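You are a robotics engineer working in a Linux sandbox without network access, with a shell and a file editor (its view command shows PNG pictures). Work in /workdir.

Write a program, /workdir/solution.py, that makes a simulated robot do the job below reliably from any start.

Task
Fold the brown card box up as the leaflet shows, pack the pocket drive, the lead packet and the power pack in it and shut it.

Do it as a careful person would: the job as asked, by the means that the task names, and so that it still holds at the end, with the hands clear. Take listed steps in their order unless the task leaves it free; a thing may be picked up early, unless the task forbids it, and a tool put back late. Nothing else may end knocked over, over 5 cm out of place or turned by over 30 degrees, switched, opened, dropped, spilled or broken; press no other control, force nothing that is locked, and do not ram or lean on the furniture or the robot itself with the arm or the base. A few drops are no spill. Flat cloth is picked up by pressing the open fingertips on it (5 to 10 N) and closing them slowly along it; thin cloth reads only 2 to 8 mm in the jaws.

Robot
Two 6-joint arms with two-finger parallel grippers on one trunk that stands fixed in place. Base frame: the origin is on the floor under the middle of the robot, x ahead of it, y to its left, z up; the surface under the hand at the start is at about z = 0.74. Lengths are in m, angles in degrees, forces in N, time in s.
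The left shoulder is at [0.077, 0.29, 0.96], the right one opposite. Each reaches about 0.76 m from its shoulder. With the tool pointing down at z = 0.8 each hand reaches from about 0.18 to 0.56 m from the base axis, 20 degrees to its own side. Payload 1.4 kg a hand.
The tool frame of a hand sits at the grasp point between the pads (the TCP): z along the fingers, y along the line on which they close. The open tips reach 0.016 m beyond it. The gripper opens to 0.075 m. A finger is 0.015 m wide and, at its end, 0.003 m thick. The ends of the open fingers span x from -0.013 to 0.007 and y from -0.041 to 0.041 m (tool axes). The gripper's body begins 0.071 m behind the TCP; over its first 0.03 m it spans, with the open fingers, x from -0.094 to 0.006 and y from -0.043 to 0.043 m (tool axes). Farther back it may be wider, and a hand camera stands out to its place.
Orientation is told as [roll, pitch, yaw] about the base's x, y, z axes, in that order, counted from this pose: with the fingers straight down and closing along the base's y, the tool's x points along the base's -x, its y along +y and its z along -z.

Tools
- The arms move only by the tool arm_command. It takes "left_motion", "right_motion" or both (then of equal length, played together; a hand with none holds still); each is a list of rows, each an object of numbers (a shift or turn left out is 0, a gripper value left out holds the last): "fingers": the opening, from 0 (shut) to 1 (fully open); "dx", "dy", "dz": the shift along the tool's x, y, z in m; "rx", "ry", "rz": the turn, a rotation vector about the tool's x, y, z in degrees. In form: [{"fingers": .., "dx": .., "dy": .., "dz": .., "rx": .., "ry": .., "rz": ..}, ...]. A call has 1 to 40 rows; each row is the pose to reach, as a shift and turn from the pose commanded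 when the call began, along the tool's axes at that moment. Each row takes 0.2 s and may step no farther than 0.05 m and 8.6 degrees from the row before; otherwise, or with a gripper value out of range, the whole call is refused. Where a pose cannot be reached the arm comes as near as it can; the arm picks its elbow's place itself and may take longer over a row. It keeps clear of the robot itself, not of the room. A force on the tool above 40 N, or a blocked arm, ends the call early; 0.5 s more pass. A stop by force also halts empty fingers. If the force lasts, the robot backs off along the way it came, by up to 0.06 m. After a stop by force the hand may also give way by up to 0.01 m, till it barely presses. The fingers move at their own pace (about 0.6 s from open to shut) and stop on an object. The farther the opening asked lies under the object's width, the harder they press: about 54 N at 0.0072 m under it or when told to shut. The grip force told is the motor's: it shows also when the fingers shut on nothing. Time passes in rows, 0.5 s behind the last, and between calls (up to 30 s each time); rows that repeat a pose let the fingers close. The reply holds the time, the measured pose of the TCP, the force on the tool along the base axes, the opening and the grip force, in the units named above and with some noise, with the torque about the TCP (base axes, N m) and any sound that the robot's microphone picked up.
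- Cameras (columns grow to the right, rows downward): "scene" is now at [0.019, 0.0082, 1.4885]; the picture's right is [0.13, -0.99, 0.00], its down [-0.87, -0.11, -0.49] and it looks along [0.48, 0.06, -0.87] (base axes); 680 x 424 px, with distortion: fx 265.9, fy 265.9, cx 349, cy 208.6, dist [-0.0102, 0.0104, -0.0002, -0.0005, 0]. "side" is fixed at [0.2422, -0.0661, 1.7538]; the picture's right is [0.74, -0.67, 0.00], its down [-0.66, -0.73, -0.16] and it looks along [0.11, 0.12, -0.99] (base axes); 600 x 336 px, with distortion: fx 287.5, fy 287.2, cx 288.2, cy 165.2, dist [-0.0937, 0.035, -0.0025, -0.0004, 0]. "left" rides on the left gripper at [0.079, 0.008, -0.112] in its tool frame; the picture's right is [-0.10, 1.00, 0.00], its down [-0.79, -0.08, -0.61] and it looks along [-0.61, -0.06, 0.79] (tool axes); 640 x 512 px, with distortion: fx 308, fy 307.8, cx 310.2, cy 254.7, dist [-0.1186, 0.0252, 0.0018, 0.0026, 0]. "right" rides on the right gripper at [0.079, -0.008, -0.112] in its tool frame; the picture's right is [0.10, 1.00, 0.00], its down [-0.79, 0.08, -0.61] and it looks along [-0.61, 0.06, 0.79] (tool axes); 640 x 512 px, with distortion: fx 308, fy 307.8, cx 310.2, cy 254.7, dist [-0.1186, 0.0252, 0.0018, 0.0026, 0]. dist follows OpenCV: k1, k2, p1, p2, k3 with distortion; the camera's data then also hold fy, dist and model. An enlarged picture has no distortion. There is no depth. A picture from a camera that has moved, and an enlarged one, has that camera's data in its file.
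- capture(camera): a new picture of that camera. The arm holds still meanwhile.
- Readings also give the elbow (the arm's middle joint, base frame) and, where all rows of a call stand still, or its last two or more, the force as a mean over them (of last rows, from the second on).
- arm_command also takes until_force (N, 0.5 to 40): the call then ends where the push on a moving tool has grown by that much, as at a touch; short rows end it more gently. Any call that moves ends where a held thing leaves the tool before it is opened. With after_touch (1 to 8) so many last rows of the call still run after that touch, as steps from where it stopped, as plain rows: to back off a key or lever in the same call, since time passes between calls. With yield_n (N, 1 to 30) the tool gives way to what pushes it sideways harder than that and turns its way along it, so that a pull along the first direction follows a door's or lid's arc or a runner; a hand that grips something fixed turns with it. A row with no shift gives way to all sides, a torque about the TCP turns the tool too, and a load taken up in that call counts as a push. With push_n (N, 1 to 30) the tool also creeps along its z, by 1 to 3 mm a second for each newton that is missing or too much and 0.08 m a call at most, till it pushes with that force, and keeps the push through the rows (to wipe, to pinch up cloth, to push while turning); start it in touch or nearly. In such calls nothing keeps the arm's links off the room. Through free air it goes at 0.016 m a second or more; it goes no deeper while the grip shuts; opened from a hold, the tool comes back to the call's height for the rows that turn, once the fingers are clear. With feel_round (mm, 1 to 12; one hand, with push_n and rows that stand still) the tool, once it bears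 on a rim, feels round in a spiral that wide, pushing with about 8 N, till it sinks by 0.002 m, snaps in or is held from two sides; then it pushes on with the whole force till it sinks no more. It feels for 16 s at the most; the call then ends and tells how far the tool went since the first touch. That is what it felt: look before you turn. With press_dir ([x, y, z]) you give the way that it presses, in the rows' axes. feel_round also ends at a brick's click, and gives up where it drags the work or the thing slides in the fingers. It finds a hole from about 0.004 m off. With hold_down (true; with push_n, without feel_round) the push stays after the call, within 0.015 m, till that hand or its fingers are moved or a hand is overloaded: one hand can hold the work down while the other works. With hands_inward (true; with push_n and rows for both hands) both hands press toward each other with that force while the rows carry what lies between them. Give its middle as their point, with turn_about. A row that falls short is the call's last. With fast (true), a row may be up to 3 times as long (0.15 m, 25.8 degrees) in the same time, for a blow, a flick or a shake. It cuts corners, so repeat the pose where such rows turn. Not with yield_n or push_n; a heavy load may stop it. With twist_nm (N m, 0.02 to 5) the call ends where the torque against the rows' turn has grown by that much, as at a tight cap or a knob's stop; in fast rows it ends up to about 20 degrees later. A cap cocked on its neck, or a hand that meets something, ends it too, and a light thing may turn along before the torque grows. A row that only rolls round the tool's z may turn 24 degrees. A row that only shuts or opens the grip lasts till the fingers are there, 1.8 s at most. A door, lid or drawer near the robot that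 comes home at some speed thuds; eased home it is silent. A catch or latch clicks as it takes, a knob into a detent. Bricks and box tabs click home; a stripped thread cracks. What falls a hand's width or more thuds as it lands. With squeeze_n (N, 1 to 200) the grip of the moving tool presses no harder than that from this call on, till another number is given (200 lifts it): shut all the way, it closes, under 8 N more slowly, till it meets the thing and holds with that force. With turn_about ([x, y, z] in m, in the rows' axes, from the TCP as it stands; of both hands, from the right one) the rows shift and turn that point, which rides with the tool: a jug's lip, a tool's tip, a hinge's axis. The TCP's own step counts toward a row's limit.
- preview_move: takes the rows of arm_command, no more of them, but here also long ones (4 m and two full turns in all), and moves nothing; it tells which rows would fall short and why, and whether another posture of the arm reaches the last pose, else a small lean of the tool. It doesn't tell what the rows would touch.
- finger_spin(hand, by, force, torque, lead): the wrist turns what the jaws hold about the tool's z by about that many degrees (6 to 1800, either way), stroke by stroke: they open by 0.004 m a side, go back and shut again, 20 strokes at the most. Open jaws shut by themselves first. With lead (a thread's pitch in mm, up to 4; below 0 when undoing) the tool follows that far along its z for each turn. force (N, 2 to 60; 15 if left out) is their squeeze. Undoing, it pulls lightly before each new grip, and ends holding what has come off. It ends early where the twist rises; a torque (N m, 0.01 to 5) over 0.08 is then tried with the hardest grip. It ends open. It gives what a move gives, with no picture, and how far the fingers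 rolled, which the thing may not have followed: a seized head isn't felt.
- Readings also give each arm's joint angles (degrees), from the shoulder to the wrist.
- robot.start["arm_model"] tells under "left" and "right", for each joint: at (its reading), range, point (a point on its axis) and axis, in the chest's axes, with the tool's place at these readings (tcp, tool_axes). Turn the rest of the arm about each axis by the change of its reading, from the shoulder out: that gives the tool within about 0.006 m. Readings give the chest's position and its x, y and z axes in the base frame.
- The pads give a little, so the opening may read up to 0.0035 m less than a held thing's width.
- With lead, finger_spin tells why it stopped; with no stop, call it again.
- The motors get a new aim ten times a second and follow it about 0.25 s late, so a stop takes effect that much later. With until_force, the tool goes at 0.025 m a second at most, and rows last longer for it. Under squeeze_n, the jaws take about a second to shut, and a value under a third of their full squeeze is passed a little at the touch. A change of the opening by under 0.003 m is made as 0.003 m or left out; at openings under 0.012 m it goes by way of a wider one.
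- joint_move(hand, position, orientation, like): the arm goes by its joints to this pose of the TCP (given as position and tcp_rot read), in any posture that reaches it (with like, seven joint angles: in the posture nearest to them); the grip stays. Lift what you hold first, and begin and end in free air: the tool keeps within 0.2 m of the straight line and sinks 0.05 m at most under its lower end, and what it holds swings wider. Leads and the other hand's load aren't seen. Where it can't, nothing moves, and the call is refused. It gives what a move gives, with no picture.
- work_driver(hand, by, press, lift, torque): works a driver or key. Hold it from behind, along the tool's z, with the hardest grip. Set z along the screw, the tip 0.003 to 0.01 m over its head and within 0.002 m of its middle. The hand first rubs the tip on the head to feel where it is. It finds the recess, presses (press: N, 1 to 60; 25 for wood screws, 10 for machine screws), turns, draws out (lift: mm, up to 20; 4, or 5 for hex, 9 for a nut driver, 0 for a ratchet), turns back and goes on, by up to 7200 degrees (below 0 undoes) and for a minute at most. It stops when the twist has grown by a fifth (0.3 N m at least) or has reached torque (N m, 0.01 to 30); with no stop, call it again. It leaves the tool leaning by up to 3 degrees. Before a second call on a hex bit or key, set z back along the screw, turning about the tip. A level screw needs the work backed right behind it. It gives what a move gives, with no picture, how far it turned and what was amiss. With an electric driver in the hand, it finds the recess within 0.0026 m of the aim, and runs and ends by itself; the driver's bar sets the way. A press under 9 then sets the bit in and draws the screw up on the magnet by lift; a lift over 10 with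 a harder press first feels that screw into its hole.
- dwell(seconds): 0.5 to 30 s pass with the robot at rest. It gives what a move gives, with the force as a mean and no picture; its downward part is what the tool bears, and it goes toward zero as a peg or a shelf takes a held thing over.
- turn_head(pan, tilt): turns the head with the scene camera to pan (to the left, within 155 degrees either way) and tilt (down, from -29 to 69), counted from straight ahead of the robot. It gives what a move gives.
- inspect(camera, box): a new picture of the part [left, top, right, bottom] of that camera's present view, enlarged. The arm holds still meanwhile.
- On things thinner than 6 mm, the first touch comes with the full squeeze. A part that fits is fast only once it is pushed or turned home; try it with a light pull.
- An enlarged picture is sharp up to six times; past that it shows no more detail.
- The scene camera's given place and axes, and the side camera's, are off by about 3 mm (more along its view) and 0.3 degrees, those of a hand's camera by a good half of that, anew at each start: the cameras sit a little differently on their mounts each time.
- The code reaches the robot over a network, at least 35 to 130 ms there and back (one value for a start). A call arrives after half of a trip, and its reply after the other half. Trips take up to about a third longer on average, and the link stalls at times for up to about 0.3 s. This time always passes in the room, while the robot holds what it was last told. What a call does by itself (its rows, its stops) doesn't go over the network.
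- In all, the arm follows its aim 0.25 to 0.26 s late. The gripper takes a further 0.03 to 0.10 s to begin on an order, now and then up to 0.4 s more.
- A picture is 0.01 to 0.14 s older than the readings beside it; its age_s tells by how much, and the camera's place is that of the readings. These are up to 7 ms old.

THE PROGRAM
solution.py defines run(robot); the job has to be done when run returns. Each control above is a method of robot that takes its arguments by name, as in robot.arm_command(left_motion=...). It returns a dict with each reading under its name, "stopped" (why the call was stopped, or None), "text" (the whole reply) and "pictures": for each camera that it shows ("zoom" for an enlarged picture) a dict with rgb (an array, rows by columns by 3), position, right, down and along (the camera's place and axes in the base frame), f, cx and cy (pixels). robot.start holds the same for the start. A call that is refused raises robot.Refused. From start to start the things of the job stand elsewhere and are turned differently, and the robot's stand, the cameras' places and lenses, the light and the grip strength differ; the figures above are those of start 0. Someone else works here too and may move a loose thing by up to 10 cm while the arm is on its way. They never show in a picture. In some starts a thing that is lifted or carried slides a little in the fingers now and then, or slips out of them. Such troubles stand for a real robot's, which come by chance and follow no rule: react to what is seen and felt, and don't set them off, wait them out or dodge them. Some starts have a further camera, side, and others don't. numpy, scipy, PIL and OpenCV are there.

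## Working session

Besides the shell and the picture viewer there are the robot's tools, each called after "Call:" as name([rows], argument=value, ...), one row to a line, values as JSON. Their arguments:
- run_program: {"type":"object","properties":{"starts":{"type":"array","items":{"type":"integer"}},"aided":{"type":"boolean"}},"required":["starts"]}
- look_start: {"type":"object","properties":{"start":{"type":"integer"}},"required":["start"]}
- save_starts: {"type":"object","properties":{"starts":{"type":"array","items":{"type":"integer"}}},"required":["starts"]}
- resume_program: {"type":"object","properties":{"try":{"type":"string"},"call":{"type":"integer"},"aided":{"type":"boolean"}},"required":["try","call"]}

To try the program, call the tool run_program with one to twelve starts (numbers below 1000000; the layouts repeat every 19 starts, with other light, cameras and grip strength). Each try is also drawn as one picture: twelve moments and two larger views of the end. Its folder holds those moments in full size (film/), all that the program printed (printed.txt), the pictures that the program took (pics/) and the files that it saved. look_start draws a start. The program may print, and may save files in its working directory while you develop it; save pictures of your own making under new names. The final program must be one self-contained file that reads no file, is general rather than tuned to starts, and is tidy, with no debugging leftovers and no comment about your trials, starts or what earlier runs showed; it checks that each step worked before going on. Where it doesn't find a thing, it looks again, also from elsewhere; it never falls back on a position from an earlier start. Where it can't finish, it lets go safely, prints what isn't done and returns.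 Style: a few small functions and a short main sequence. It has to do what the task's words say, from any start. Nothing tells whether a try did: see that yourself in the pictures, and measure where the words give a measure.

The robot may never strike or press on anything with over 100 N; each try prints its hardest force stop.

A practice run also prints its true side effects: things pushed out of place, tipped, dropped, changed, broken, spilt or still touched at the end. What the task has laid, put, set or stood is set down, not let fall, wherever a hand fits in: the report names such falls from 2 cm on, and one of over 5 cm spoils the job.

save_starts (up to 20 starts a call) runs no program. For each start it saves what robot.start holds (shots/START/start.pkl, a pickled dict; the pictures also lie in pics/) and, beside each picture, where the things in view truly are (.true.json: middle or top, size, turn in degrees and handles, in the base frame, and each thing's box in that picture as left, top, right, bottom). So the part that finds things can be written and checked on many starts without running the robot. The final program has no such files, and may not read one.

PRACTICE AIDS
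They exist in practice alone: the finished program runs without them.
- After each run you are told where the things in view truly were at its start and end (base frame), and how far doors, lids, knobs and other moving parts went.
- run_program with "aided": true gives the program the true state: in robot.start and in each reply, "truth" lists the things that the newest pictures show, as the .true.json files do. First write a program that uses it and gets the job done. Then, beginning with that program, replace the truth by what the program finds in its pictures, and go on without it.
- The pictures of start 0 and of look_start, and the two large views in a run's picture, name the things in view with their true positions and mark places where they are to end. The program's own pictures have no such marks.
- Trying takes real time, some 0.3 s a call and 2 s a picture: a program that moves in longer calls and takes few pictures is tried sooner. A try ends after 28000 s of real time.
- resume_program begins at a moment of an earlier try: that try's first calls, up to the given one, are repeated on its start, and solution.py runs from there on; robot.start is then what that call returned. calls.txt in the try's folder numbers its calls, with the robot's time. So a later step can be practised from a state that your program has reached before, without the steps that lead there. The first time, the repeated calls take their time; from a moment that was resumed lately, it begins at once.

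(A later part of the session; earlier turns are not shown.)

```bash
cd /workdir; cat dev/src/30_rig.py
```

```text
def given_camera(picture):
    axes = np.transpose([picture['right'], picture['down'], picture['along']])
    return pose(Rotation.from_matrix(axes).as_matrix(), picture['position'])


class Rig:
    """The robot, moved along lists of joint positions, and what is known of the table."""

    def __init__(self, robot):
        self.robot, self.reading = robot, robot.start
        chest = np.array(robot.start['chest position'])
        self.lenses = robot.start['pictures']
        self.head = given_camera(self.lenses['scene'])
        self.arms = {hand: Arm(robot.start['arm_model'][hand], chest,
                               inv(self.read_tool(hand)) @ given_camera(self.lenses[hand])) for hand in HANDS}
        self.aim = {hand: self.joints(hand) for hand in HANDS}
        self.opening = {hand: robot.start[f'{hand}_width'] for hand in HANDS}
        self.queue = {hand: [] for hand in HANDS}
        self.box, self.mat, self.things, self.clicks = None, None, {}, 0
        self.fixtures = {'table': between((-1, -1, 0), (2, 1, TABLE)),
                         'plate': between((-0.2, -0.4, 0.81), (0.17, 0.4, 0.86)),
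                         **{hand: between((0, 0.3 * s - 0.06, 0.86), (0.12, 0.3 * s + 0.06, 1)) for hand, s in SIGN.items()}}

    @property
    def place(self):
        return self.box['floor']

    def read_tool(self, hand):
        rotation = Rotation.from_euler('xyz', self.reading[f'{hand}_tcp_rot'], degrees=True).as_matrix()
        return pose(rotation @ DOWN, self.reading[f'{hand}_position'])

    def joints(self, hand):
        return self.arms[hand].inverse(self.read_tool(hand))[0]

    def tool(self, hand):
        return self.arms[hand].true_pose(self.joints(hand))

    def note(self, reply):
        self.clicks += 'click' in reply['text']
        return reply

    def wait(self, seconds):
        self.reading = self.note(self.robot.dwell(seconds=seconds))

    def jump(self, hand, joints):
        """Go through free air to these joints; the robot's own aim is then known exactly."""
        tool = self.arms[hand].forward(joints)[0]
        angles = Rotation.from_matrix(tool[:3, :3] @ DOWN).as_euler('xyz', degrees=True)
        self.reading = self.note(self.robot.joint_move(hand=hand, position=tool[:3, 3].tolist(), orientation=angles.tolist()))
        self.aim[hand] = joints

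    def add(self, hand, tools, step=0.01, opening=None, force=None, point=TIP):
        """Queue rows of `step` through true poses, each with an opening and a force at `point`."""
        arm, rows, tools = self.arms[hand], self.queue[hand], np.reshape(tools, (-1, 4, 4))
        joints, width = rows[-1] if rows else (self.aim[hand], self.opening[hand])
        widths = np.broadcast_to(width if opening is None else opening, len(tools))
        forces = np.broadcast_to(0 * Z if force is None else force, (len(tools), 3))
        for tool, goal_width, push in zip(tools, widths, forces):
            goal, count, excess = arm.joints_for(tool, push, point), 0, 2
            while excess > 1:
                count = max(count + 1, int(np.ceil(count * excess)))
                between = [arm.forward(q)[0] for q in np.linspace(joints, goal, count + 1)]
                moves = np.array([mismatch(a, b) for a, b in zip(between[1:], between)])
                excess = max(np.linalg.norm(moves[:, :3], axis=1).max() / step,
                             np.degrees(np.linalg.norm(moves[:, 3:], axis=1).max()) / min(8.3, step * 600))
            rows += zip(np.linspace(joints, goal, count + 1)[1:], np.linspace(width, goal_width, count + 1)[1:])
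            joints, width = goal, goal_width

    def stay(self, hand, count, opening=None):
        joints, width = self.queue[hand][-1] if self.queue[hand] else (self.aim[hand], self.opening[hand])
        self.queue[hand] += [(joints, width if opening is None else opening)] * count

    def align(self):
        """Let the hand with fewer rows queued wait for the other."""
        for hand in HANDS:
            self.stay(hand, len(self.queue[OTHER[hand]]) - len(self.queue[hand]))

    def play(self, **options):
        """Carry out the queued rows of both hands together; card that slips from the fingers doesn't end them."""
        movers = [hand for hand in HANDS if self.queue[hand]]
        self.align()
        queue, self.queue = self.queue, {hand: [] for hand in HANDS}
        while queue['left']:
            for hand in movers:
                start = inv(self.arms[hand].forward(self.aim[hand])[0])
                rows = options[f'{hand}_motion'] = []
                for self.aim[hand], self.opening[hand] in queue[hand][:40]:
                    move = mismatch(start @ self.arms[hand].forward(self.aim[hand])[0], np.eye(4))
                    values = [*move[:3], *np.degrees(move[3:]), min(self.opening[hand] / MAX_OPENING, 1)]
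                    rows.append(dict(zip(('dx', 'dy', 'dz', 'rx', 'ry', 'rz', 'fingers'), map(float, values))))
            self.reading = self.note(self.robot.arm_command(**options))
            stopped, done = self.reading['stopped'], 40
            if stopped or any(key.startswith(('left hand', 'right hand')) for key in self.reading):
                self.aim.update({hand: self.joints(hand) for hand in movers})
                TRACE('stop', stopped, [self.reading[f'{hand}_contact_force'] for hand in HANDS])
                if 'left the tool' not in str(stopped):
                    raise Setback(f"a hand was stopped: {stopped or 'out of reach'}")
                done = min(int((re.findall(r'row (\d+)', stopped) + [40])[0]), len(rows)) - 1
                for hand in HANDS:
                    joints, width = queue[hand][done]
                    queue[hand][done:done] = [(q, width) for q in np.linspace(self.aim[hand], joints, 4)[1:-1]]
            queue = {hand: queue[hand][done:] for hand in HANDS}

    def bound_for(self, hand):
        """The true poses that a hand's queued rows lead through."""
        return np.array([self.tool(hand)] + [self.arms[hand].true_pose(joints) for joints, _ in self.queue[hand]])


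# ---------------------------------------------------------------- planning

def orientations(most=65):
    """A grid of tool rotations that point downward, and for each the direction up to the wrist."""
    leans = [(a, b, 0) for a in range(-70, 71, 10) for b in range(-70, 71, 10) if np.hypot(a, b) <= most]
    tilts = Rotation.from_rotvec(leans, degrees=True).as_matrix()
    grid = (tilts[:, None] @ turn(Z, np.arange(-160.0, 161, 20)) @ DOWN).reshape(-1, 3, 3)
    return grid, -grid[:, :, 2]


def degrees_between(a, b):
    return np.degrees(np.arccos(np.clip(unit(a) @ unit(b), -1, 1)))


MARGIN = np.r_[np.clip(0.002 - (hand_balls(0)[:, 2] - TIP[2]) * 0.16, 0, 0.02), [0.025] * 6]


def obstacles(rig, box):
    return {**rig.fixtures, **rig.things, **(panel_blocks(box) if box else {})}


def crowding(balls, blocks, touch=(), others=None):
    """How far the balls reach into their margin round the obstacles: 0 is clear, 1 is touching."""
    centres, radii = balls[..., :3], balls[..., 3]
    worst = np.zeros(radii.shape)
    for name, block in blocks.items():
        depth = 1 - (block_distance(centres, block) - radii) / MARGIN
        if name in touch:
            depth[..., :FINGER_BALLS] = 0
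        elif name == 'table' or name in PANELS and abs(block[0][2, 3] - TABLE) < CARD:
            depth[..., :FINGER_BALLS] -= 0.003 / MARGIN[:FINGER_BALLS]
        worst = np.maximum(worst, depth)
    if others is not None:
        near = worst.max(-1) < 1
        squares = (centres[near] ** 2).sum(-1)[..., None] + (others[:, :3] ** 2).sum(-1) - 2 * centres[near] @ others[:, :3].T
        gaps = (np.sqrt(np.abs(squares, dtype=np.float32)) - others[:, 3].astype(np.float32)).min(-1) - radii[near]
        worst[near] = np.maximum(worst[near], 1 - gaps / 0.03)
    return worst.max(-1)


def ranked(rig, hand, paths, taste, opening, states=None, touch=(), others=None):
    """Yield the numbers and costs of clear paths (candidates x steps of poses), the cheapest first."""
    arm, steps = rig.arms[hand], paths.shape[1]
    numbers = np.flatnonzero(np.isfinite(taste))
    joints, slack, _ = arm.inverse(paths[numbers])
    fit = (slack.min(1) > 4) & (np.abs(np.diff(joints, axis=1)).max((1, 2), initial=0) < 1.5)
    cost = (np.asarray(taste)[numbers] + 3 * np.maximum(14 - slack.min(1), 0)
            + 2 * np.maximum(np.degrees(joints[..., 2]).max(1) - 150, 0))
    order = np.argsort(np.where(fit, cost, np.inf))[:fit.sum()]
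    numbers, cost = numbers[order], np.r_[cost[order], [np.inf] * 41]
    scenes, waiting = [obstacles(rig, state) for state in states or [rig.box] * steps], []
    for first in range(0, len(numbers), 40):
        batch = np.arange(first, min(first + 40, len(numbers)))
        crowd = np.zeros(len(batch))
        for k in sorted(range(steps), key=lambda k: k % 3 != 1):
            if len(batch):
                crowd = np.maximum(crowd, crowding(arm.balls(paths[numbers[batch], k], opening)[1], scenes[k], touch, others))
                batch, crowd = batch[crowd < 0.85], crowd[crowd < 0.85]
        waiting = sorted(waiting + list(zip(cost[batch] + 100 * crowd ** 2, numbers[batch])))
        while waiting and waiting[0][0] <= cost[first + 40]:
            yield waiting.pop(0)[::-1]


def swept(rig, hand, path, opening):
    """A thinned set of balls over all that an arm passes through on a path."""
    balls = rig.arms[hand].balls(np.reshape(path, (-1, 4, 4)), opening)[1].reshape(-1, 4)
    return balls[np.unique(np.round(balls / (0.016, 0.016, 0.016, 0.01)), axis=0, return_index=True)[1]]


def standing(rig, hand):
    return swept(rig, hand, rig.tool(hand), rig.opening[hand])


def travel(rig, hand, goal, opening=None, touch=()):
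    """Queue the clearest of a few routes through free air, after the other hand's rows if need be."""
    arm, start, other = rig.arms[hand], rig.bound_for(hand)[-1], OTHER[hand]
    width, ahead = max(rig.opening[hand], opening or 0), rig.bound_for(other)
    ahead = ahead[min(len(rig.queue[hand]), len(ahead) - 1):]
    routes = []
    for wait, rise, drop in itertools.product((0, 1) if len(ahead) > 1 else (1,), (0, 0.06, 0.13), (0, 0.06, 0.13)):
        stops = [shifted(start, Z * rise), shifted(goal, Z * drop), goal]
        joints, slack, _ = arm.inverse(np.array([start] + stops))
        if slack[1:3].min() < min(2, slack[0] - 1e-6) and rise + drop:
            continue
        way = np.concatenate([np.linspace(a, b, n + 2)[1:-1] for a, b, n in zip(joints, joints[1:], (1, 9, 1))])
        balls = arm.balls(np.array([arm.forward(q)[0] for q in way]), width)[1]
        others = swept(rig, other, ahead[-1] if wait else ahead[::-2], MAX_OPENING)
        crowd = crowding(balls, obstacles(rig, rig.box), touch, others).max()
        routes.append((crowd + rise + drop + 0.1 * wait, len(routes), wait, stops[0 if rise else 1:3 if drop else 2]))
        if crowd < 0.05:
            break
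    *_, wait, stops = min(routes)
    if wait:
        rig.align()
    rig.add(hand, stops, 0.045, opening)
```

```bash
cd /workdir; sed -n 1,270p dev/src/50_skills.py
```

```text
# ---------------------------------------------------------------- handling the card

ABOVE = 0.07
FLEX = 0.0002  # m per N that the fingertips give way unseen by the joints
FRONT = 'front wall', 'wall top', 'inner wall'
PINCH = np.array([0, 0, 0.005])
SKEWS = -20, -10, 0, 10, 20


def TRACE(*a):
    pass


def rest_pose(hand):
    return pose(turn(Z, -SIGN[hand] * 62) @ turn(Y, -33) @ DOWN, (0.3, SIGN[hand] * 0.28, 1.03))


def park(rig, *hands):
    for hand in hands:
        travel(rig, hand, rest_pose(hand))
    rig.play()


def finger_point(opening, side):
    """The end of one finger's pad, in the tool frame."""
    return TIP + np.multiply.outer(side * opening / 2, Y)


def set_on(tools, height, opening=0.0):
    """The poses moved up or down until the fingers' lowest point is at that height."""
    finger = hand_balls(opening)[:FINGER_BALLS]
    lowest = (carry(tools, finger[:, :3])[..., 2] - finger[:, 3]).min(-1)
    return pose(place=np.multiply.outer(height - lowest, Z)) @ tools


def raised(tools, height=ABOVE):
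    return shifted(tools, Z * height)


def bending(box, crease, angle, step=15):
    """States from a crease's present angle on to the given one."""
    return [{**box, crease: a} for a in np.linspace(box[crease], angle, int(abs(angle - box[crease]) / step) + 2)]


def through(box, creases, *stages):
    """States from the present one through stages, each with an angle for every crease named."""
    now = [box[crease] for crease in creases]
    return [box] + [{**box, **dict(zip(creases, np.maximum(now, stage)))} for stage in stages]


def frames_of(panel, states):
    return np.array([panel_frames(state)[panel] for state in states])


def follow(rig, hand, path, forces, points=TIP, openings=None, stride=3):
    """Follow a path against about these forces, learning from the lag how hard to push."""
    arm, extra, last = rig.arms[hand], 0 * Z, len(path) - 1
    points = np.broadcast_to(points, (len(path), 3))
    for k in list(range(len(path))) + [last]:
        force, point = forces[k] + extra, points[k]
        rig.add(hand, shifted(path[k], force * FLEX), 0.008, None if openings is None else openings[k], force, point)
        if (last - k) % stride == 0:
            rig.play()
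            lag = carry(path[k], point) - carry(rig.tool(hand), point) + force * FLEX
            levers = arm.levers(rig.joints(hand), point)
            give = levers.T @ (levers / STIFFNESS[:, None]) + np.eye(3) * 0.0005
            extra = extra + 0.9 * np.linalg.solve(give, lag)
            extra *= min(1, (1.5 + 0.4 * np.linalg.norm(forces[k])) / np.linalg.norm(extra))
            TRACE('push', k, lag * 1e3, force)


def plan_hold(rig, hand, panel, spots, others, states):
    """A pose in which the shut fingers press a panel down at one of the spots, clear of `others`."""
    grid, up = orientations(45)
    frame = panel_frames(states[-1])[panel]
    middles = carry(frame, [(*spot, CARD / 2) for spot in spots])
    tools = np.concatenate([set_on(pose(grid, middle, TIP), middle[2] + CARD / 2) for middle in middles])
    touch = FRONT + ('left front ear', 'right front ear', 'flap', 'lid') if panel == 'wall top' else (panel,)
    taste = np.concatenate([0.5 * degrees_between(up, Z) + 8 * rank for rank in range(len(spots))])
    paths = np.stack([raised(tools), tools, tools], 1)
    best, cost = next(ranked(rig, hand, paths, taste, 0, [states[0], states[3], states[-1]], touch, others), (0, np.inf))
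    return tools[best], cost


def holding(hand, panel='floor', x=0.0):
    """The panel and the spots on it where the other hand may hold the box down for this one."""
    return panel, [(x, -SIGN[hand] * y) for y in (0, 0.025, 0.05)]


def choose_with_hold(rig, hand, paths, taste, opening, states, touch, held, others=None):
    """The best path for one hand together with a pose in which the other holds the box down."""
    best, hold, least, tried = None, None, np.inf, []
    for index, cost in ranked(rig, hand, paths, taste, opening, states, touch, others):
        if not held:
            best, least = index, cost
            break
        if cost + 10 > least or len(tried) > 7:
            break
        if all((paths[index, 1, :3, :3] * rotation).sum() < 2.9 for rotation in tried):
            tried.append(paths[index, 1, :3, :3])
            tool, extra = plan_hold(rig, OTHER[hand], *held, swept(rig, hand, paths[index], opening), states)
            if cost + extra < least:
                best, hold, least = index, tool, cost + extra
    if best is None:
        raise Setback(f'the hands have no clear way to the {touch[0]}')
    TRACE('plan', rig, hand, touch[0], least, paths[best], hold)
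    return best, hold


def line_up(rig, hand, start, opening, hold, force=22):
    """Bring one hand to the start of its path while the other presses the box down."""
    travel(rig, OTHER[hand], raised(hold), 0)
    travel(rig, hand, start, opening)
    if force:
        press(rig, OTHER[hand], hold, force)


def press(rig, hand, hold, force=22):
    rig.add(hand, raised(hold, 0.008), 0.02)
    rig.add(hand, [raised(hold, 0.001), hold], 0.004, force=[0 * Z, -force * Z])
    rig.stay(OTHER[hand], len(rig.queue[hand]) - len(rig.queue[OTHER[hand]]) - 5)


def lift_off(rig, hand, hold):
    rig.align()
    rig.add(hand, hold, 0.01)
    rig.add(hand, raised(hold), 0.025)


def plan_pry(rig, hand, ear, spots, normal, angle=65):
    """The path on which one pad leans on a flat ear's edge and lifts it by friction."""
    opening, outward = 0.04, rig.place[:3, :3] @ unit((*normal, 0))
    along = np.cross(outward, Z)
    states = [{**rig.box, ear: a} for a in [0] * 3 + list(np.linspace(0, angle, 7))]
    frames = frames_of(ear, states)
    paths, taste, points = [], [], []
    for (rank, spot), side, lean, tilt in itertools.product(enumerate(spots), (1, -1), (15, 8), range(-45, 46, 5)):
        rotation = turn(along, -lean) @ turn(outward, tilt) @ np.array([side * np.cross(outward, -Z), side * outward, -Z]).T
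        corner = 0.005 * np.sign(-rotation[2, 0]) * min(abs(tilt) / 10, 1)
        point = finger_point(opening, side) + X * corner
        edge = carry(frames, (*spot, 0.0))
        edge[:3] += np.outer((0.007, 0.007, 0.005), outward) + np.outer((ABOVE, 0.007, 0), Z)
        paths.append(np.concatenate([pose(rotation, edge, point), [pose(rotation, edge[-1] + outward * 0.025, point)]]))
        taste.append(0.6 * abs(tilt) + 2 * (15 - lean) + 5 * rank)
        points.append(point)
    paths = np.array(paths)
    paths = np.concatenate([paths, raised(paths[:, -1:], 0.04)], 1)
    best, hold = choose_with_hold(rig, hand, paths, np.array(taste), opening, states + [rig.box] * 2, (ear,), holding(hand))
    return paths[best], hold, points[best], frames[:, :3, :3] @ unit((*normal, 0)), frames[:, :3, 2]


def pry(rig, hand, ear, spots, normal, push=7.0, lift=1.5):
    path, hold, point, outward, upward = plan_pry(rig, hand, ear, spots, normal)
    line_up(rig, hand, path[0], 0.04, hold)
    rig.add(hand, path[1], 0.02)
    rig.play()
    rig.add(hand, path[[2, 3, 3]], 0.008, point=point,
            force=[-3 * Z, -3 * outward[3] - 4 * Z, -push * outward[3] - 4 * Z])
    rig.stay(hand, 2)
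    share = np.minimum(np.linspace(0, 2.5, 7)[1:], 1)[:, None]
    rig.add(hand, path[4:10], 0.006, point=point, force=-push * outward[4:] + lift * share * upward[4:])
    rig.stay(hand, 2)
    rig.add(hand, path[10:], 0.02)
    lift_off(rig, OTHER[hand], hold)
    park(rig, hand, OTHER[hand])


def overlap(panel, frame, tools):
    """How far each ball of the shut fingers reaches through a panel from below, and how far from its crease."""
    _, point, axis, outline = PANELS[panel]
    finger, rim = hand_balls(0)[:FINGER_BALLS], ConvexHull(outline).equations
    local, radii = carry(inv(frame) @ tools, finger[:, :3]), finger[:, 3]
    beyond = np.maximum((local[..., :2] @ rim[:, :2].T + rim[:, 2]).max(-1), 0)
    depths = np.where(beyond < radii, local[..., 2] + np.sqrt(np.abs(radii ** 2 - beyond ** 2)), -0.01)
    return depths, np.abs((local - point) @ np.cross(axis, Z))


def deepest(panel, frame, poses, count):
    """For each candidate, the greatest share from 0 to 1 at which its pose stays clear under a panel."""
    shares = np.zeros(count)
    for step in 0.5 ** np.arange(1, 6):
        shares += step * (overlap(panel, frame, poses(shares + step))[0].max(-1) < 0.0005)
    return shares


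def under_edge(panel, frame, rotations, edge, outward, depth=0.011):
    """Poses with the fingertips hooked under a panel's edge, how steeply they stand to it, and their lever."""
    def hooked(shares):
        slopes = np.radians(128 * (1 - shares))
        reach = np.outer(np.cos(slopes), outward) + np.outer(np.sin(slopes), Z)
        tools = pose(rotations, carry(frame, np.r_[edge, 0] - depth * reach), TIP)
        tools[:, 2, 3] = np.maximum(tools[:, 2, 3], set_on(tools, TABLE + 0.0015)[:, 2, 3])
        return tools

    shares = deepest(panel, frame, hooked, len(rotations))
    tools = hooked(shares)
    depths, levers = overlap(panel, frame, tools)
    lever = np.where(depths > depths.max(-1, keepdims=True) - 0.002, levers, 1).min(-1)
    return tools, np.where(carry(inv(frame) @ tools, TIP)[:, 2] < 0, 128 * (1 - shares), 180), lever


def under_raised(panel, frame, floor, rotations, edge, outward):
    """Poses with the fingertips on the table under a raised panel, and how far under it they get (0 to 1)."""
    def planted(shares):
        return set_on(pose(rotations, carry(floor, np.r_[edge, 0] - np.outer(shares, 0.02 * outward)), TIP), TABLE + 0.0015)

    shares = deepest(panel, frame, planted, len(rotations))
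    return planted(shares), shares


def plan_fold(rig, hand, panel, edges, states, held, touch, sprung):
    """The path on which the shut fingers get under a panel at one of the edges and push it through the states."""
    grid, up = orientations()
    frames, paths, taste, pushes = frames_of(panel, states), [], [], []
    for edge, outward in edges:
        outward = unit((*outward, 0))
        near = (up @ frames[0, :3, :3] @ outward > -0.4) & (rig.arms[hand].inverse(
            pose(grid, carry(frames[0], (*edge, 0)), TIP))[1] > 0)
        steps, slopes, levers = map(np.array, zip(*(under_edge(panel, frame, grid[near], edge, outward) for frame in frames)))
        cost = 0.3 * degrees_between(up[near], Z) + 0.006 * (slopes ** 2).mean(0) + 2 / np.maximum(levers.min(0), 0.01)
        if sprung:
            steps[0], shares = under_raised(panel, frames[0], rig.place, grid[near], edge, outward)
            cost += np.where(shares > 0.4, 60 * (1 - shares), np.inf)
        outside = shifted(steps[0], (0.018 + 0.012 * sprung) * unit(frames[0, :3, :3] @ (outward - Z * (not sprung)) * (1, 1, 0)))
        away = shifted(steps[-1], -0.018 * frames[-1, :3, 2])
        paths.append(np.stack([raised(outside), outside, *steps, away, raised(away)], 1))
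        taste.append(np.where((slopes[0] > 105) | (slopes[1:].max(0) > 95), np.inf, cost))
        pushes.append(frames[:, :3, 2] - np.clip(slopes.T / 40 - 1, 0, 1)[..., None] * (frames[:, :3, :3] @ outward))
    paths, states = np.concatenate(paths), states[:1] * 2 + states + states[-1:] * 2
    best, hold = choose_with_hold(rig, hand, paths, np.concatenate(taste) - 45, 0, states, (panel, *touch), held)
    return paths[best], hold, np.concatenate(pushes)[best]


def fold(rig, hand, panel, edges, states, force, dwell=4, held=None, touch=(), sprung=False):
    """Push a panel through the states, at last with that force, and let the crease set."""
    path, hold, pushes = plan_fold(rig, hand, panel, edges, states, held or holding(hand), touch, sprung)
    line_up(rig, hand, path[0], 0, hold, 0 if sprung else 22)
    rig.add(hand, path[1], 0.02)
    rig.add(hand, path[2], 0.008)
    if sprung:
        rig.add(hand, raised(path[2], -0.003), 0.003, force=-8 * Z)
        rig.align()
        high, flat = frames_of(held[0], states[:2])
        rig.add(OTHER[hand], pose(hold[:3, :3], carry(high @ inv(flat) @ hold, TIP) + 0.006 * Z, TIP), 0.02)
        rig.add(OTHER[hand], raised(hold, 0.008), 0.007)
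        press(rig, OTHER[hand], hold)
        rig.align()
    follow(rig, hand, path[3:-2], pushes[1:] * force * np.linspace(0.4, 1, len(pushes) - 1)[:, None])
    rig.wait(dwell)
    rig.add(hand, path[-2], 0.008)
    rig.add(hand, path[-1], 0.02)
    lift_off(rig, OTHER[hand], hold)
    park(rig, hand, OTHER[hand])


def plan_pinch(rig, hand, panel, spots, states, held=None, swing=0, skews=(0,), touch=(), others=None):
    """The path on which the fingers pinch a panel and take it through the states.

    Where the panel swings round the line of the pinch, the hand follows only a part of that turn."""
    frames, paths, taste = frames_of(panel, states), [], []
    for (rank, spot), flip, skew, slip in itertools.product(enumerate(spots), (90, -90), skews,
                                                            (0.4, 0.6, 0.8) if swing else (0,)):
        turns = np.add.outer(np.arange(0.0, 360, 10), np.linspace(0, -slip * swing, len(states)))
        rotations = (frames[:, :3, :3] @ turn(PANELS[panel][2], skew)
                     @ turn(Z, turns.ravel()).reshape(*turns.shape, 3, 3) @ turn(X, flip))
        tools = pose(rotations, carry(frames, (*spot, CARD / 2)), PINCH)[rotations[..., 2, 2].max(1) < -0.4]
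        backed = tools[:, [0, -1]] @ pose(place=-0.05 * Z)
        paths.append(np.concatenate([backed[:, :1], tools, backed[:, 1:]], 1))
        taste.append(0.5 * degrees_between(-tools[..., :3, 2], Z).mean(1) + abs(skew) + 20 * slip + 5 * rank)
    paths = np.concatenate(paths)
```

```bash
cd /workdir; sed -n 270,520p dev/src/50_skills.py
```

```text
    paths = np.concatenate(paths)
    states = states[:1] + states + states[-1:]
    best, hold = choose_with_hold(rig, hand, paths, np.concatenate(taste), 0.025, states, (panel, *touch), held, others)
    return paths[best], hold


def take_hold(rig, hand, path, squeeze):
    rig.add(hand, path[1], 0.015)
    rig.align()
    rig.stay(hand, 4, 0)
    rig.play(squeeze_n=squeeze)


def let_go(rig, hand, tool):
    rig.add(hand, tool, 0.008)
    rig.stay(hand, 3, 0.025)
    rig.add(hand, tool @ pose(place=-0.05 * Z), 0.02)


def directions(path, point=PINCH):
    return unit(np.gradient(carry(path, point), axis=0))


def ear_spot(ear):
    return np.sign(PANELS[ear][3][0]) * (0.1036, 0.123)


def raise_side(rig, hand, angle, dwell):
    """Pinch a side's upright back ear and swing the side up by it."""
    side, ear = f'{hand} side', f'{hand} back ear'
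    states = bending({**rig.box, ear: 90}, side, angle, 12)
    swing = SIGN[hand] * (rig.box[side] - angle)
    path, hold = plan_pinch(rig, hand, ear, [ear_spot(ear)], states, holding(hand), swing, SKEWS)
    line_up(rig, hand, path[0], 0.025, hold)
    take_hold(rig, hand, path, 10)
    forces = directions(path[1:-1]) * np.linspace(4, 3 + angle / 15, len(states))[:, None]
    follow(rig, hand, path[2:-1], forces[1:], PINCH)
    rig.wait(dwell)
    rig.add(hand, path[-2:-4:-1], 0.008)
    let_go(rig, hand, path[max(len(path) - 5, 1)])
    lift_off(rig, OTHER[hand], hold)
    park(rig, hand, OTHER[hand])


def plan_move(rig, hand, panel, spots, goal, lift=0.0, touch=()):
    change = inv(rig.place) @ goal
    count = int(max(abs(yaw_of(change)) / 15, np.linalg.norm(change[:3, 3]) / 0.03)) + 2
    places = [rig.place @ flat_pose(*change[:2, 3] * s, yaw_of(change) * s, lift) for s in np.linspace(0, 1, count)]
    states = [{**rig.box, 'floor': place} for place in [rig.place, *places, goal]]
    return plan_pinch(rig, hand, panel, spots, states, skews=SKEWS, touch=touch)


def move_box(rig, hand, panel, spots, goal, lift=0.0, touch=()):
    """Pinch an upright panel and move the whole box by it."""
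    path, _ = plan_move(rig, hand, panel, spots, goal, lift, touch)
    travel(rig, hand, path[0], 0.025)
    take_hold(rig, hand, path, 30)
    rig.add(hand, path[2:-1], 0.012)
    rig.stay(hand, 2)
    let_go(rig, hand, path[-2])
    rig.box['floor'] = goal
    park(rig, hand)


def tip_floor(rig, hand, panel, spots, held, angle, force, dwell, touch=()):
    """Bend a flat wall's crease: one hand presses that wall down, the other swings the floor up."""
    wall = held[0]
    states = [{**state, 'floor': rig.place @ hinge(wall, -state[wall])}
              for state in bending({**rig.box, wall: 0}, wall, angle, 10)]
    swing = SIGN[hand] * angle * wall.endswith('side') + np.sign(PANELS[panel][1][1]) * angle * (wall == 'back wall')
    path, hold = plan_pinch(rig, hand, panel, spots, states, held, -swing, SKEWS, touch)
    line_up(rig, hand, path[0], 0.025, hold)
    take_hold(rig, hand, path, 18)
    forces = directions(path[1:-1]) * force * np.linspace(0.4, 1, len(states))[:, None]
    follow(rig, hand, path[2:-1], forces[1:], PINCH)
    rig.wait(dwell)
    half = len(states) // 2 + 1
    rig.add(hand, path[-2:half - 1:-1], 0.012)
    lift_off(rig, OTHER[hand], hold)
    rig.align()
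    rig.add(hand, path[half:0:-1], 0.012)
    let_go(rig, hand, path[1])
    park(rig, hand, OTHER[hand])


# Stages of the roll: the three front creases' angles, the push backward and upward, and how far from
# its crease the inner wall is pushed (mm).
ROLL = np.array([(6, 33, 2, 0, 0, 0), (20, 42, 6, 2, 1, 0), (42, 54, 8, 3, 0.5, 0), (58, 62, 9, 3.5, -1.5, 0),
                 (74, 68, 10, 3, -3, 0), (88, 72, 10, 2, -5, 29), (90, 78, 16, 1, -6, 30), (90, 80, 32, 0, -6, 31),
                 (90, 82, 48, 0, -4, 34), (90, 84, 60, 0, -2, 42)])


def plan_roll(rig, hand):
    """The path on which the far finger rolls the inner wall over while the near one backs the front wall."""
    states = [{**rig.box, **dict(zip(FRONT, angles))} for angles in ROLL[:, :3]]
    rolled = ROLL[:, :3].sum(1)
    walls = carry(inv(rig.place) @ frames_of('front wall', states), (-0.1165, 0, 0))[:, 0]
    walls -= np.interp(rolled, (160, 180), (0.008, 0))
    sides, tilts, leans = np.array(list(itertools.product((1, -1), (25, 15), range(-30, 31, 10)))).T
    steps, openings = [], []
    for frame, angle, wall, lever in zip(frames_of('inner wall', states), rolled, walls, ROLL[:, 5] / 1000):
        rotations = (rig.place[:3, :3] @ turn(X, leans) @ turn(Y, -tilts * np.interp(angle, (90, 170, 190, 234), (0.5, 1, 1, 0)))
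                     @ turn(Z, -90 * sides) @ DOWN)
        ahead = rotations[:, :, 1] * sides[:, None]
        tools = (pose(rotations, carry(frame, (-0.1238 - lever, 0, -0.001)), TIP) if lever
                 else under_edge('inner wall', frame, rotations, (-0.1645, 0), -X, 0.015)[0])
        behind = carry(inv(rig.place) @ tools, TIP)[:, 0] - wall
        openings.append(np.maximum(behind / (ahead @ rig.place[:3, 0]) * (angle > 135), 0.013))
        steps.append(shifted(tools, -ahead * openings[-1][:, None] / 2))
    outside = shifted(steps[0], -0.014 * rig.place[:3, 0])
    home = set_on(pose(rotations, carry(rig.place, (-0.07, 0, 0)), TIP), TABLE + 0.006)
    paths = np.stack([raised(outside, 0.04), outside, *steps[1:], home, raised(home)], 1)
    best, _ = choose_with_hold(rig, hand, paths, 0.5 * np.abs(leans) + 25 - tilts, 0.03, states[:1] + states + states[-1:] * 2,
                               (*FRONT, 'floor', 'left front ear', 'right front ear'), None)
    openings = np.array(openings)[:, best]
    return paths[best], openings, finger_point(openings, sides[best]), states


def plan_upright(rig, hand, which, box, others):
    """The path on which a hand pinches a side's back ear and presses that side upright by it."""
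    side, ear = f'{which} side', f'{which} back ear'
    states = bending({**box, ear: 90}, side, 93, 12)
    return plan_pinch(rig, hand, ear, [ear_spot(ear)], states, None, SIGN[which] * (box[side] - 93), SKEWS,
                      others=others)[0]


def press_upright(rig, hand, path, force=18):
    travel(rig, hand, path[0], 0.025)
    take_hold(rig, hand, path, 25)
    rig.add(hand, path[2:-1], 0.008, force=np.outer(np.linspace(3, 7, len(path) - 3), -Z), point=PINCH)
    rig.add(hand, shifted(path[-2], -force * FLEX * Z), 0.005, force=-force * Z, point=PINCH)
    rig.play()


def roll_over(rig, hand):
    holder = OTHER[hand]
    path, openings, points, states = plan_roll(rig, hand)
    hold = plan_upright(rig, holder, holder, rig.box, swept(rig, hand, path, 0.03))
    forces = ROLL[1:, 3:5] @ rig.place[:3, (0, 2)].T
    press_upright(rig, holder, hold)
    TRACE('push', 'held')
    travel(rig, hand, path[0], openings[0])
    rig.add(hand, path[1], 0.012)
    follow(rig, hand, path[2:-2], forces, points[1:], openings[1:], 1)
    rig.add(hand, path[-2], 0.005, 0.012)
    rig.stay(hand, 6, 0)
    rig.play(squeeze_n=50)
    TRACE('rolled', rig.reading[f'{hand}_width'] * 1e3, rig.clicks)
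    rig.stay(hand, 3)
    for force in (5, 10, 15, 20, 25, 25, 10, 0):
        rig.add(hand, shifted(path[-2], -force * FLEX * Z), 0.003, force=-force * Z)
    rig.play(squeeze_n=12)
    TRACE('rolled', rig.reading[f'{hand}_width'] * 1e3, rig.clicks)
    rig.stay(hand, 3, 0.025)
    rig.add(hand, path[-1], 0.015)
    rig.stay(hand, 2, 0)
    top = set_on(path[-2], TABLE + 0.0451)
    press(rig, hand, top, 25)
    rig.stay(hand, 3)
    lift_off(rig, hand, top)
    rig.align()
    let_go(rig, holder, hold[-2])
    park(rig, hand, holder)


# Stages of shutting: the angles of back wall, lid and flap, the push backward and upward, the hand's lean
# backward, how far from the lid's edge the far finger pushes and the opening (mm).
SHUT = np.array([(0, 0, 0, 0, 0, 25, 18, 70), (65, 7, 0, -1.2, 0.6, 20, 22, 70), (80, 9, 0, -1.5, 0, 15, 28, 70),
                 (90, 12, 0, -2, -0.5, 12, 34, 70), (90, 28, 0, -2, -1, 10, 38, 70), (90, 44, 0, -1.7, -1.7, 8, 42, 72),
                 (90, 56, 0, -1.3, -2, 5, 42, 72), (90, 64, 0, 0, -2, 1, 42, 57), (90, 67, 90, 7, -3.5, -7, 42, 50),
                 (90, 70, 108, 9, -3.5, -14, 42, 43), (90, 74, 108, 9.5, -3, -18, 42, 43), (90, 78, 106, 9.5, -3, -22, 42, 44),
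                 (90, 79, 98, 3, -4, -12, 42, 52), (90, 80, 98, 0, -4, 0, 42, 70), (90, 90, 90, 0, -12, 0, 40, 70)])


def plan_shut(rig, hand):
    """The path on which the far finger swings the lid down and the near one tucks the flap in."""
    states = through(rig.box, ('back wall', 'lid', 'flap'), *SHUT[1:, :3])
    sides, across, leans = np.array(list(itertools.product((1, -1), (0.02, 0.035, 0.05), range(-10, 41, 10)))).T
    steps = []
    for state, (*_, tilt, depth, opening) in zip(states, SHUT):
        rotations = rig.place[:3, :3] @ turn(Y, tilt) @ turn(X, -SIGN[hand] * leans) @ turn(Z, -90 * sides) @ DOWN
        slant = np.radians(max(90 - tilt - state['back wall'] - state['lid'], 0))
        tips = np.array([0.2537, 0, 0]) - depth / 1000 * np.array([np.cos(slant), 0, np.sin(slant)]) + np.outer(across, SIGN[hand] * Y)
        steps.append(pose(rotations, carry(panel_frames(state)['lid'], tips), finger_point(opening / 1000, sides)))
    outside = shifted(steps[0], 0.015 * rig.place[:3, 0])
    paths = np.stack([raised(outside), outside, *steps[1:], raised(steps[-1])], 1)
    best, hold = choose_with_hold(rig, hand, paths, 0.4 * np.abs(leans) + 500 * across, 0.07, states[:1] + states + states[-1:],
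                                  ('lid', 'flap', *FRONT, 'left front ear', 'right front ear'),
                                  ('wall top', [(-0.119, -SIGN[hand] * y) for y in (0.03, 0.045, 0.06)]))
    return paths[best], hold, finger_point(SHUT[:, 7] / 1000, sides[best])


def shut(rig, hand):
    path, hold, points = plan_shut(rig, hand)
    line_up(rig, hand, path[0], 0.07, hold, 28)
    rig.add(hand, path[1], 0.015)
    rig.play(squeeze_n=40)
    follow(rig, hand, path[2:-1], SHUT[1:, 3:5] @ rig.place[:3, (0, 2)].T, points[1:], SHUT[1:, 7] / 1000, 1)
    rig.add(hand, path[-2], 0.005)
    rig.add(hand, path[-1], 0.012)
    lift_off(rig, OTHER[hand], hold)
    park(rig, hand, OTHER[hand])


# ---------------------------------------------------------------- handling the things

def plan_carry(rig, hand, name, goals, lift):
    """Tool poses to take a thing up and to set it down at one of the goals, and its width there."""
    frame, half = rig.things[name]
    paths, taste, widths = [], [], []
    for yaw, pitch in itertools.product(range(0, 360, 90), range(-50, 51, 5)):
        width = 2 * half[0 if yaw % 180 else 1]
        if width < MAX_OPENING - 0.012:
            grasp = set_on(frame @ pose(turn(Z, yaw) @ turn(Y, pitch) @ DOWN, point=(0, 0, 0.008)), TABLE + 0.005)
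            for (rank, goal), half_turn in itertools.product(enumerate(goals), (0, 180)):
                drop = goal @ pose(turn(Z, half_turn), Z * half[2]) @ inv(frame) @ grasp
                paths.append([raised(grasp), grasp, raised(grasp, lift), raised(drop, lift), drop, raised(drop)])
                swing = np.degrees(np.linalg.norm(mismatch(drop, grasp)[3:]))
                taste.append(0.8 * abs(pitch) + 0.1 * swing + 3 * rank + 1000 * (width - 2 * half[1]))
                widths.append(width)
    paths, plans = np.array(paths), []
    for width in set(widths):
        choices = ranked(rig, hand, paths, np.where(np.array(widths) == width, taste, np.inf), width + 0.008, touch=(name,))
        plans += [(cost, width, paths[best]) for best, cost in itertools.islice(choices, 1)]
    if not plans:
        raise Setback(f'the {hand} hand cannot take the {name}')
    return min(plans, key=lambda plan: plan[0])


def move_thing(rig, hand, name, goals, lift):
    _, width, path = plan_carry(rig, hand, name, goals, lift)
    travel(rig, hand, path[0], min(width + 0.025, MAX_OPENING))
    rig.add(hand, path[1], 0.015)
    rig.stay(hand, 5, 0)
    rig.play(squeeze_n=12)
    TRACE('grip', name, width, rig.reading[f'{hand}_width'])
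    rig.add(hand, path[2:5], 0.015)
    rig.stay(hand, 2)
    rig.stay(hand, 3, width + 0.008)
    rig.add(hand, path[5], 0.02)
    rig.things[name] = path[4] @ inv(path[1]) @ rig.things[name][0], rig.things[name][1]
    park(rig, hand)
```

```bash
cd /workdir; cat dev/src/60_main.py; cat dev/aid.py
```

```text
# ---------------------------------------------------------------- the job

EAR_YAW, FRONT_YAW = 4, 50

def work_place(rig, yaw):
    """A pose for the box, turned by yaw, that keeps it on the mat and off the leaflet."""
    near, far, right, left = rig.mat
    length = card_corners(flat_box(flat_pose(0, 0, yaw)))[..., 0].max()
    x = min(max(0.385, near + 0.12), far - length - 0.02)
    return flat_pose(x, (right + left) / 2, yaw)


def room_round(rig, name, frame):
    """A thing's distances there from the card as it lies, from its work places and from the other things."""
    half = rig.things[name][1]
    points = carry(frame, list(itertools.product(*(np.linspace(-h, h, 5) for h in half[:2]), [0])))
    groups = [panel_blocks(rig.box).values(),
              [block for yaw in (EAR_YAW, FRONT_YAW) for block in panel_blocks(flat_box(work_place(rig, yaw))).values()],
              [block for other, block in rig.things.items() if other != name]]
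    return np.array([min(block_distance(points * (1, 1, 0) + TABLE * Z, block).min() for block in group) for group in groups])


def make_room(rig):
    """Set the things that lie near the card at the mat's edges."""
    near, far, right, left = rig.mat
    wanted = np.array([0.05, 0.055, 0.02])
    for name in list(rig.things) * 2:
        frame = rig.things[name][0]
        hand, edge = ('left', left) if frame[1, 3] > rig.place[1, 3] else ('right', right)
        lack = (wanted - room_round(rig, name, frame)).max()
        goals = []
        for x in np.arange(max(near + 0.06, 0.26), far - 0.08, 0.01):
            goal = flat_pose(x, edge - SIGN[hand] * 0.003, 0)
            room = room_round(rig, name, goal)
            if room[[0, 2]].min() > 0.012 and max((wanted - room).max(), 0) < lack - 0.008:
                goals.append((max((wanted - room).max(), 0) + 0.02 * abs(x - 0.36 + 0.08 * SIGN[hand]), len(goals), goal))
        if goals:
            move_thing(rig, hand, name, [goal for *_, goal in sorted(goals)[:5]], 0.015)


def ear_edges(ear):
    x, s = np.sign(PANELS[ear][3][0])
    tip = np.abs(PANELS[ear][3][:, 0]).max()
    return [((x * tip, s * 0.111), (x, 0)), ((x * tip, s * 0.117), (x, 0)), ((x * (tip - 0.008), s * 0.132), (x * 0.46, s * 0.89))]


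def fold_back_ear(rig, hand):
    ear, s = f'{hand} back ear', SIGN[hand]
    if rig.box[ear] < 10:
        pry(rig, hand, ear, [(0.111, 0.1328 * s)], (0.46, 0.89 * s))
    else:
        fold(rig, hand, ear, ear_edges(ear), bending(rig.box, ear, 160, 20), 2)
    observe(rig, ear)


def fold_front_ear(rig, hand):
    ear, side, s = f'{hand} front ear', f'{hand} side', SIGN[hand]
    if rig.box[side] < 15:
        raise_side(rig, hand, 60, 0.5)
        observe(rig, side)
    else:
        fold(rig, hand, ear, ear_edges(ear), bending(rig.box, ear, 160, 20), 2)
        observe(rig, ear)


def prepare(rig):
    for hand in HANDS:
        rig.jump(hand, rig.arms[hand].joints_for(rest_pose(hand)))
    find_blank(rig)
    find_mat(rig)
    find_things(rig, THINGS)
    for hand in HANDS:
        calibrate(rig, hand)
    rig.play()


HANDLE = 'left back ear'


def tip_front(rig):
    tip_floor(rig, 'left', HANDLE, [ear_spot(HANDLE)], ('front wall', [(-0.087, -y) for y in (0, 0.025, 0.05)]), 48, 2.5, 3)


def tip_side(rig):
    tip_floor(rig, 'left', HANDLE, [ear_spot(HANDLE)], ('right side', [(x, -0.113) for x in (0, -0.025, 0.025)]), 52, 1.8, 3)


def fold_side(rig, angle):
    edges = [((x, -0.1394), (0, -1)) for x in (0, -0.03, 0.03)]
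    fold(rig, 'right', 'right side', edges, bending(rig.box, 'right side', angle, 20), 5.5)


def fold_ear(rig, hand, end, angle):
    ear, side = f'{hand} {end} ear', f'{hand} side'
    states = bending(rig.box, ear, angle, 20)
    states[2:] = [{**state, side: min(state[side], 80)} for state in states[2:]]
    fold(rig, hand, ear, ear_edges(ear), states, 1.5)


def crease_top(rig, hand):
    s = SIGN[hand]
    states = [rig.box] + [{**rig.box, **dict(zip(FRONT, (0, angle, 12)))} for angle in (25, 40, 55, 70)]
    fold(rig, hand, 'inner wall', [((-0.1675, y * s), (-1, 0)) for y in (0.06, 0.045)], states, 5,
         held=('front wall', [(-0.087, -y * s) for y in (0, 0.025, 0.04)]), touch=FRONT, sprung=True)


def fold_on_lid(rig, hand, panel, angle=160):
    s = np.sign(PANELS[panel][1][1])
    edges = ([((0.2894, y), (1, 0)) for y in (0, 0.05, -0.05)] if panel == 'flap'
             else [((x, 0.1266 * s), (0, s)) for x in (0.19, 0.22)])
    states = [rig.box] + bending({**rig.box, 'back wall': 0, 'lid': 0, panel: max(rig.box[panel], 55)}, panel, angle, 20)
    spots = [(0.17, 0), (0.15, 0.04), (0.15, -0.04)] if panel == 'flap' else [(0.185, 0), (0.185, -0.04 * s), (0.15, 0), (0.22, 0)]
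    fold(rig, hand, panel, edges, states, 9, held=('lid', spots), sprung=True)


def side_spots(hand):
    return [(x, 0.127 * SIGN[hand]) for x in (-0.035, -0.015)]


def tip_back(rig, hand, side):
    tip_floor(rig, hand, f'{side} side', side_spots(side), ('back wall', [(0.093, y) for y in (0, 0.02, -0.02, 0.04)]), 52, 4, 2,
              (f'{side} front ear',))


def lid_edges():
    return [((0.2537, y), (1, 0)) for y in (0, 0.04, -0.04)]


def raise_back(rig, hand):
    fold(rig, hand, 'lid', lid_edges(), through(rig.box, ('back wall', 'lid'), *[(a, a / 9) for a in (30, 45, 60, 75, 90)]), 2, 2,
         touch=('flap',))


def close_lid(rig, hand):
    stages = (65, 8), (78, 10), (90, 12), (90, 28), (90, 44), (90, 58), (90, 68), (90, 76), (90, 83), (90, 90)
    fold(rig, hand, 'lid', lid_edges(), through(rig.box, ('back wall', 'lid'), *stages), 5, 1,
         ('wall top', [(-0.119, -SIGN[hand] * y) for y in (0.03, 0.06, 0)]), ('flap', *FRONT))


def move_by_ear(rig, hand, goal):
    ear = f'{hand} back ear'
    move_box(rig, hand, ear, [ear_spot(ear)], goal)
    observe(rig)


def move_tray(rig, hand, side, goal):
    spots = [(x, 0.127 * SIGN[side]) for x in (0.03, 0, -0.03)]
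    move_box(rig, hand, f'{side} side', spots, goal)
    observe(rig)


def keep_at(rig, done, action, *arguments, tries=4):
    """Repeat an action until it has had its effect."""
    for _ in range(tries):
        if done():
            return
        action(rig, *arguments)
    if not done():
        raise Setback(f'{action.__name__} {arguments}')


def fold_ears(rig):
    first = 'left' if yaw_of(rig.place) > 0 else 'right'
    keep_at(rig, lambda: rig.box[f'{first} back ear'] > 75, fold_back_ear, first)
    move_by_ear(rig, first, work_place(rig, EAR_YAW))
    make_room(rig)
    keep_at(rig, lambda: rig.box[f'{OTHER[first]} back ear'] > 75, fold_back_ear, OTHER[first])
    keep_at(rig, lambda: rig.box['left front ear'] > 75, fold_front_ear, 'left')
    keep_at(rig, lambda: rig.box['right side'] > 15, fold_front_ear, 'right')
    move_by_ear(rig, 'left', work_place(rig, FRONT_YAW))
    keep_at(rig, lambda: rig.box['right front ear'] > 75, fold_front_ear, 'right')
"""practice only: truth and printing"""
import pickle, sys, time
import sol
from sol import *
np.set_printoptions(precision=1,suppress=True,linewidth=200)
ITEMS={'pocket drive':(0.098,0.054,0.017),'lead packet':(0.1,0.042,0.022),'power pack':(0.06,0.042,0.026)}
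SH=lambda n:''.join(w[0] for w in n.split()) if ' ' in n else n
def truth(r):
    B=None;ang={};things={};z=None
    for t in r.get('truth') or []:
        n=t['name'].replace('brown card box ','').replace('lid wing','wing').replace('lid flap','flap')
        if n=='brown card box': B=flat_pose(*t['centre'][:2],t['yaw']+90); z=(t['centre'][2],t['tilt'])
        elif 'now' in t: ang[n]=t['now']
        elif n in ITEMS: things[n]=(pose(turn(Z,t['yaw']),t['centre']),np.array(ITEMS[n])/2)
    return B,ang,things,z
def fmt(x):
    if isinstance(x,(float,np.floating)): return f'{x:.2f}' if abs(x)<2 else f'{x:.1f}'
    return str(x)
VERBOSE=False
def describe(rig,tool):
    L=inv(rig.place)@tool; f=lambda v:','.join(str(int(round(x))) for x in v)
    return f'up {f(-L[:2,2]*100)} cam {f(L[:2,0]*100)} tip {f(carry(L,TIP)*1e3)}'
def trace(*a):
    if a[0]=='observe':
        rig=a[1]; B,ang,_,z=truth(rig.reading); t=f'{rig.n} SEEN {a[2]:.2f} '+angles_text(rig.box)+f' at {rig.place[:2,3]*1e3} {yaw_of(rig.place):.1f}'
        bad={k:v for k,v in ang.items() if abs(v-rig.box[k])>3}
        if bad: t+=' TRUE '+' '.join(f'{SH(k)}={v:.0f}' for k,v in bad.items())
        print(t); save(rig)
    elif a[0]=='plan': print(f'  plan {a[2][0]} {SH(a[3])} {a[4]:.0f}',describe(a[1],a[5][2]),'|',a[6] is not None and describe(a[1],a[6]))
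    elif a[0]=='push':
        if VERBOSE: print('   push',*map(fmt,a[1:]))
    else: print(*map(fmt,a))
def angles_text(ang): return ' '.join(f'{SH(k)}={v:.0f}' for k,v in sorted(ang.items()) if k!='floor' and abs(v)>2.5)
def say(rig,tag,r=None):
    B,ang,_,z=truth(r or rig.reading); t=f'{rig.n} {tag}: TRUE '+angles_text(ang)
    if B is not None and rig.box:
        D=inv(rig.place)@B; t+=f' box {D[:2,3]*1e3} {yaw_of(D):.0f}'+(f' {z}' if z[1] or z[0]>0.7425 else '')
    print(t)
def save(rig):
    pickle.dump({k:v for k,v in rig.__dict__.items() if k not in('robot','reading') and not callable(v)},open(f'state_{rig.n}.pkl','wb'))
def begin(robot,state=None,keep=False):
    if state:
        rig=Rig.__new__(Rig); rig.__dict__.update(pickle.load(open(state,'rb'))); rig.robot=robot; rig.queue={h:[] for h in HANDS}; rig.reading=robot.start if 'left_position' in robot.start else robot.dwell(seconds=0.5); rig.n+='left_position' not in robot.start
    else:
        rig=Rig(robot); rig.n=0
    def note(r):
        Rig.note(rig,r); rig.n+=1
        for l in r['text'].split('\n'):
            if any(w in l for w in('sound','click','thud','heard')): print('   ',rig.n,l[:200])
        return r
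    rig.note=note; sol.TRACE=trace
    if True:
        plain=sol.take_view
        def kept(rig,camera,points):
            v=plain(rig,camera,points); rig.n+=1
            if not keep: return v
            balls=np.concatenate([rig.arms[h].balls(rig.tool(h),rig.opening[h])[1] for h in HANDS])
            lens=dict(v.lens); lens['rgb']=cv2.imencode('.png',lens['rgb'])[1]
            pickle.dump(dict(name=camera,lens=lens,camera=v.camera,balls=balls,box=rig.box and dict(rig.box),things=dict(rig.things),truth=rig.reading.get('truth')),open(f'view_{rig.n:04d}.pkl','wb'))
            return v
        sol.take_view=kept
    return rig
def load_view(path):
    d=pickle.load(open(path,'rb')); d['lens']['rgb']=cv2.imdecode(d['lens']['rgb'],1)
    return View(d['lens'],d['camera'],d['balls']),d
def overlay(view,box,blocks=(),scale=1):
    im=view.lens['rgb'][:,:,::-1].copy(); im[np.isnan(view.colour[...,0]),0]=160
    im=cv2.resize(im,None,fx=scale,fy=scale,interpolation=cv2.INTER_CUBIC)
    shown,_,px,nn=visible_edges(view,panel_frames(box),blocks)
    good=np.nan_to_num(edge_strength(view,px,nn,2)).max(1)>0.35
    for p,g in zip(px[shown],good[shown]): cv2.circle(im,tuple(((p+.5)*scale).astype(int).tolist()),1,(0,255,255) if g else (0,0,255),-1)
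    for c in block_corners(blocks): cv2.polylines(im,[cv2.convexHull((view.pixels(c)*scale).astype(np.int32))],True,(255,0,255),1)
    return im
def shot(rig,tag,cams=('scene',),centre=(-0.06,0,0.03),half=0.12):
    """zoomed pictures of the box, saved as shot_N_tag_cam.png"""
    P=square(rig.place@pose(place=centre),half,0.02)
    for cam in cams:
        if cam=='side' and 'side' not in rig.lenses: continue
        frame=rig.head if cam=='scene' else given_camera(rig.lenses['side']) if cam=='side' else rig.arms[cam].camera(rig.joints(cam))
        lens=rig.lenses[cam]; px=project(lens,frame,P); size=np.array(lens['rgb'].shape[1::-1])
        h=size*min((np.ptp(px,axis=0)/size).max()*0.5,0.5); m=np.clip((px.min(0)+px.max(0))/2,h,size-h)
        r=rig.robot.inspect(camera=cam,box=np.r_[m-h,m+h].astype(int).tolist()); rig.n+=1
        cv2.imwrite(f'shot_{rig.n:03d}_{tag}_{cam}.png',r['pictures']['zoom']['rgb'][:,:,::-1])
    say(rig,tag,r)
def filming(rig,cams=('scene',),**k):
    """a picture after each push"""
    def tr(*a):
        trace(*a)
        if a[0] in('push','rolled'): shot(rig,f'{a[0]}',cams,**k)
    sol.TRACE=tr

def peaks(rig,**k):
    """a picture at the end of each dwell"""
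    plain=rig.wait
    def wait(s): plain(s); shot(rig,'peak',('scene',),**k)
    rig.wait=wait
mid=lambda x,y,yaw: flat_pose(x,y,yaw)@pose(place=(-0.107,0,0))
```

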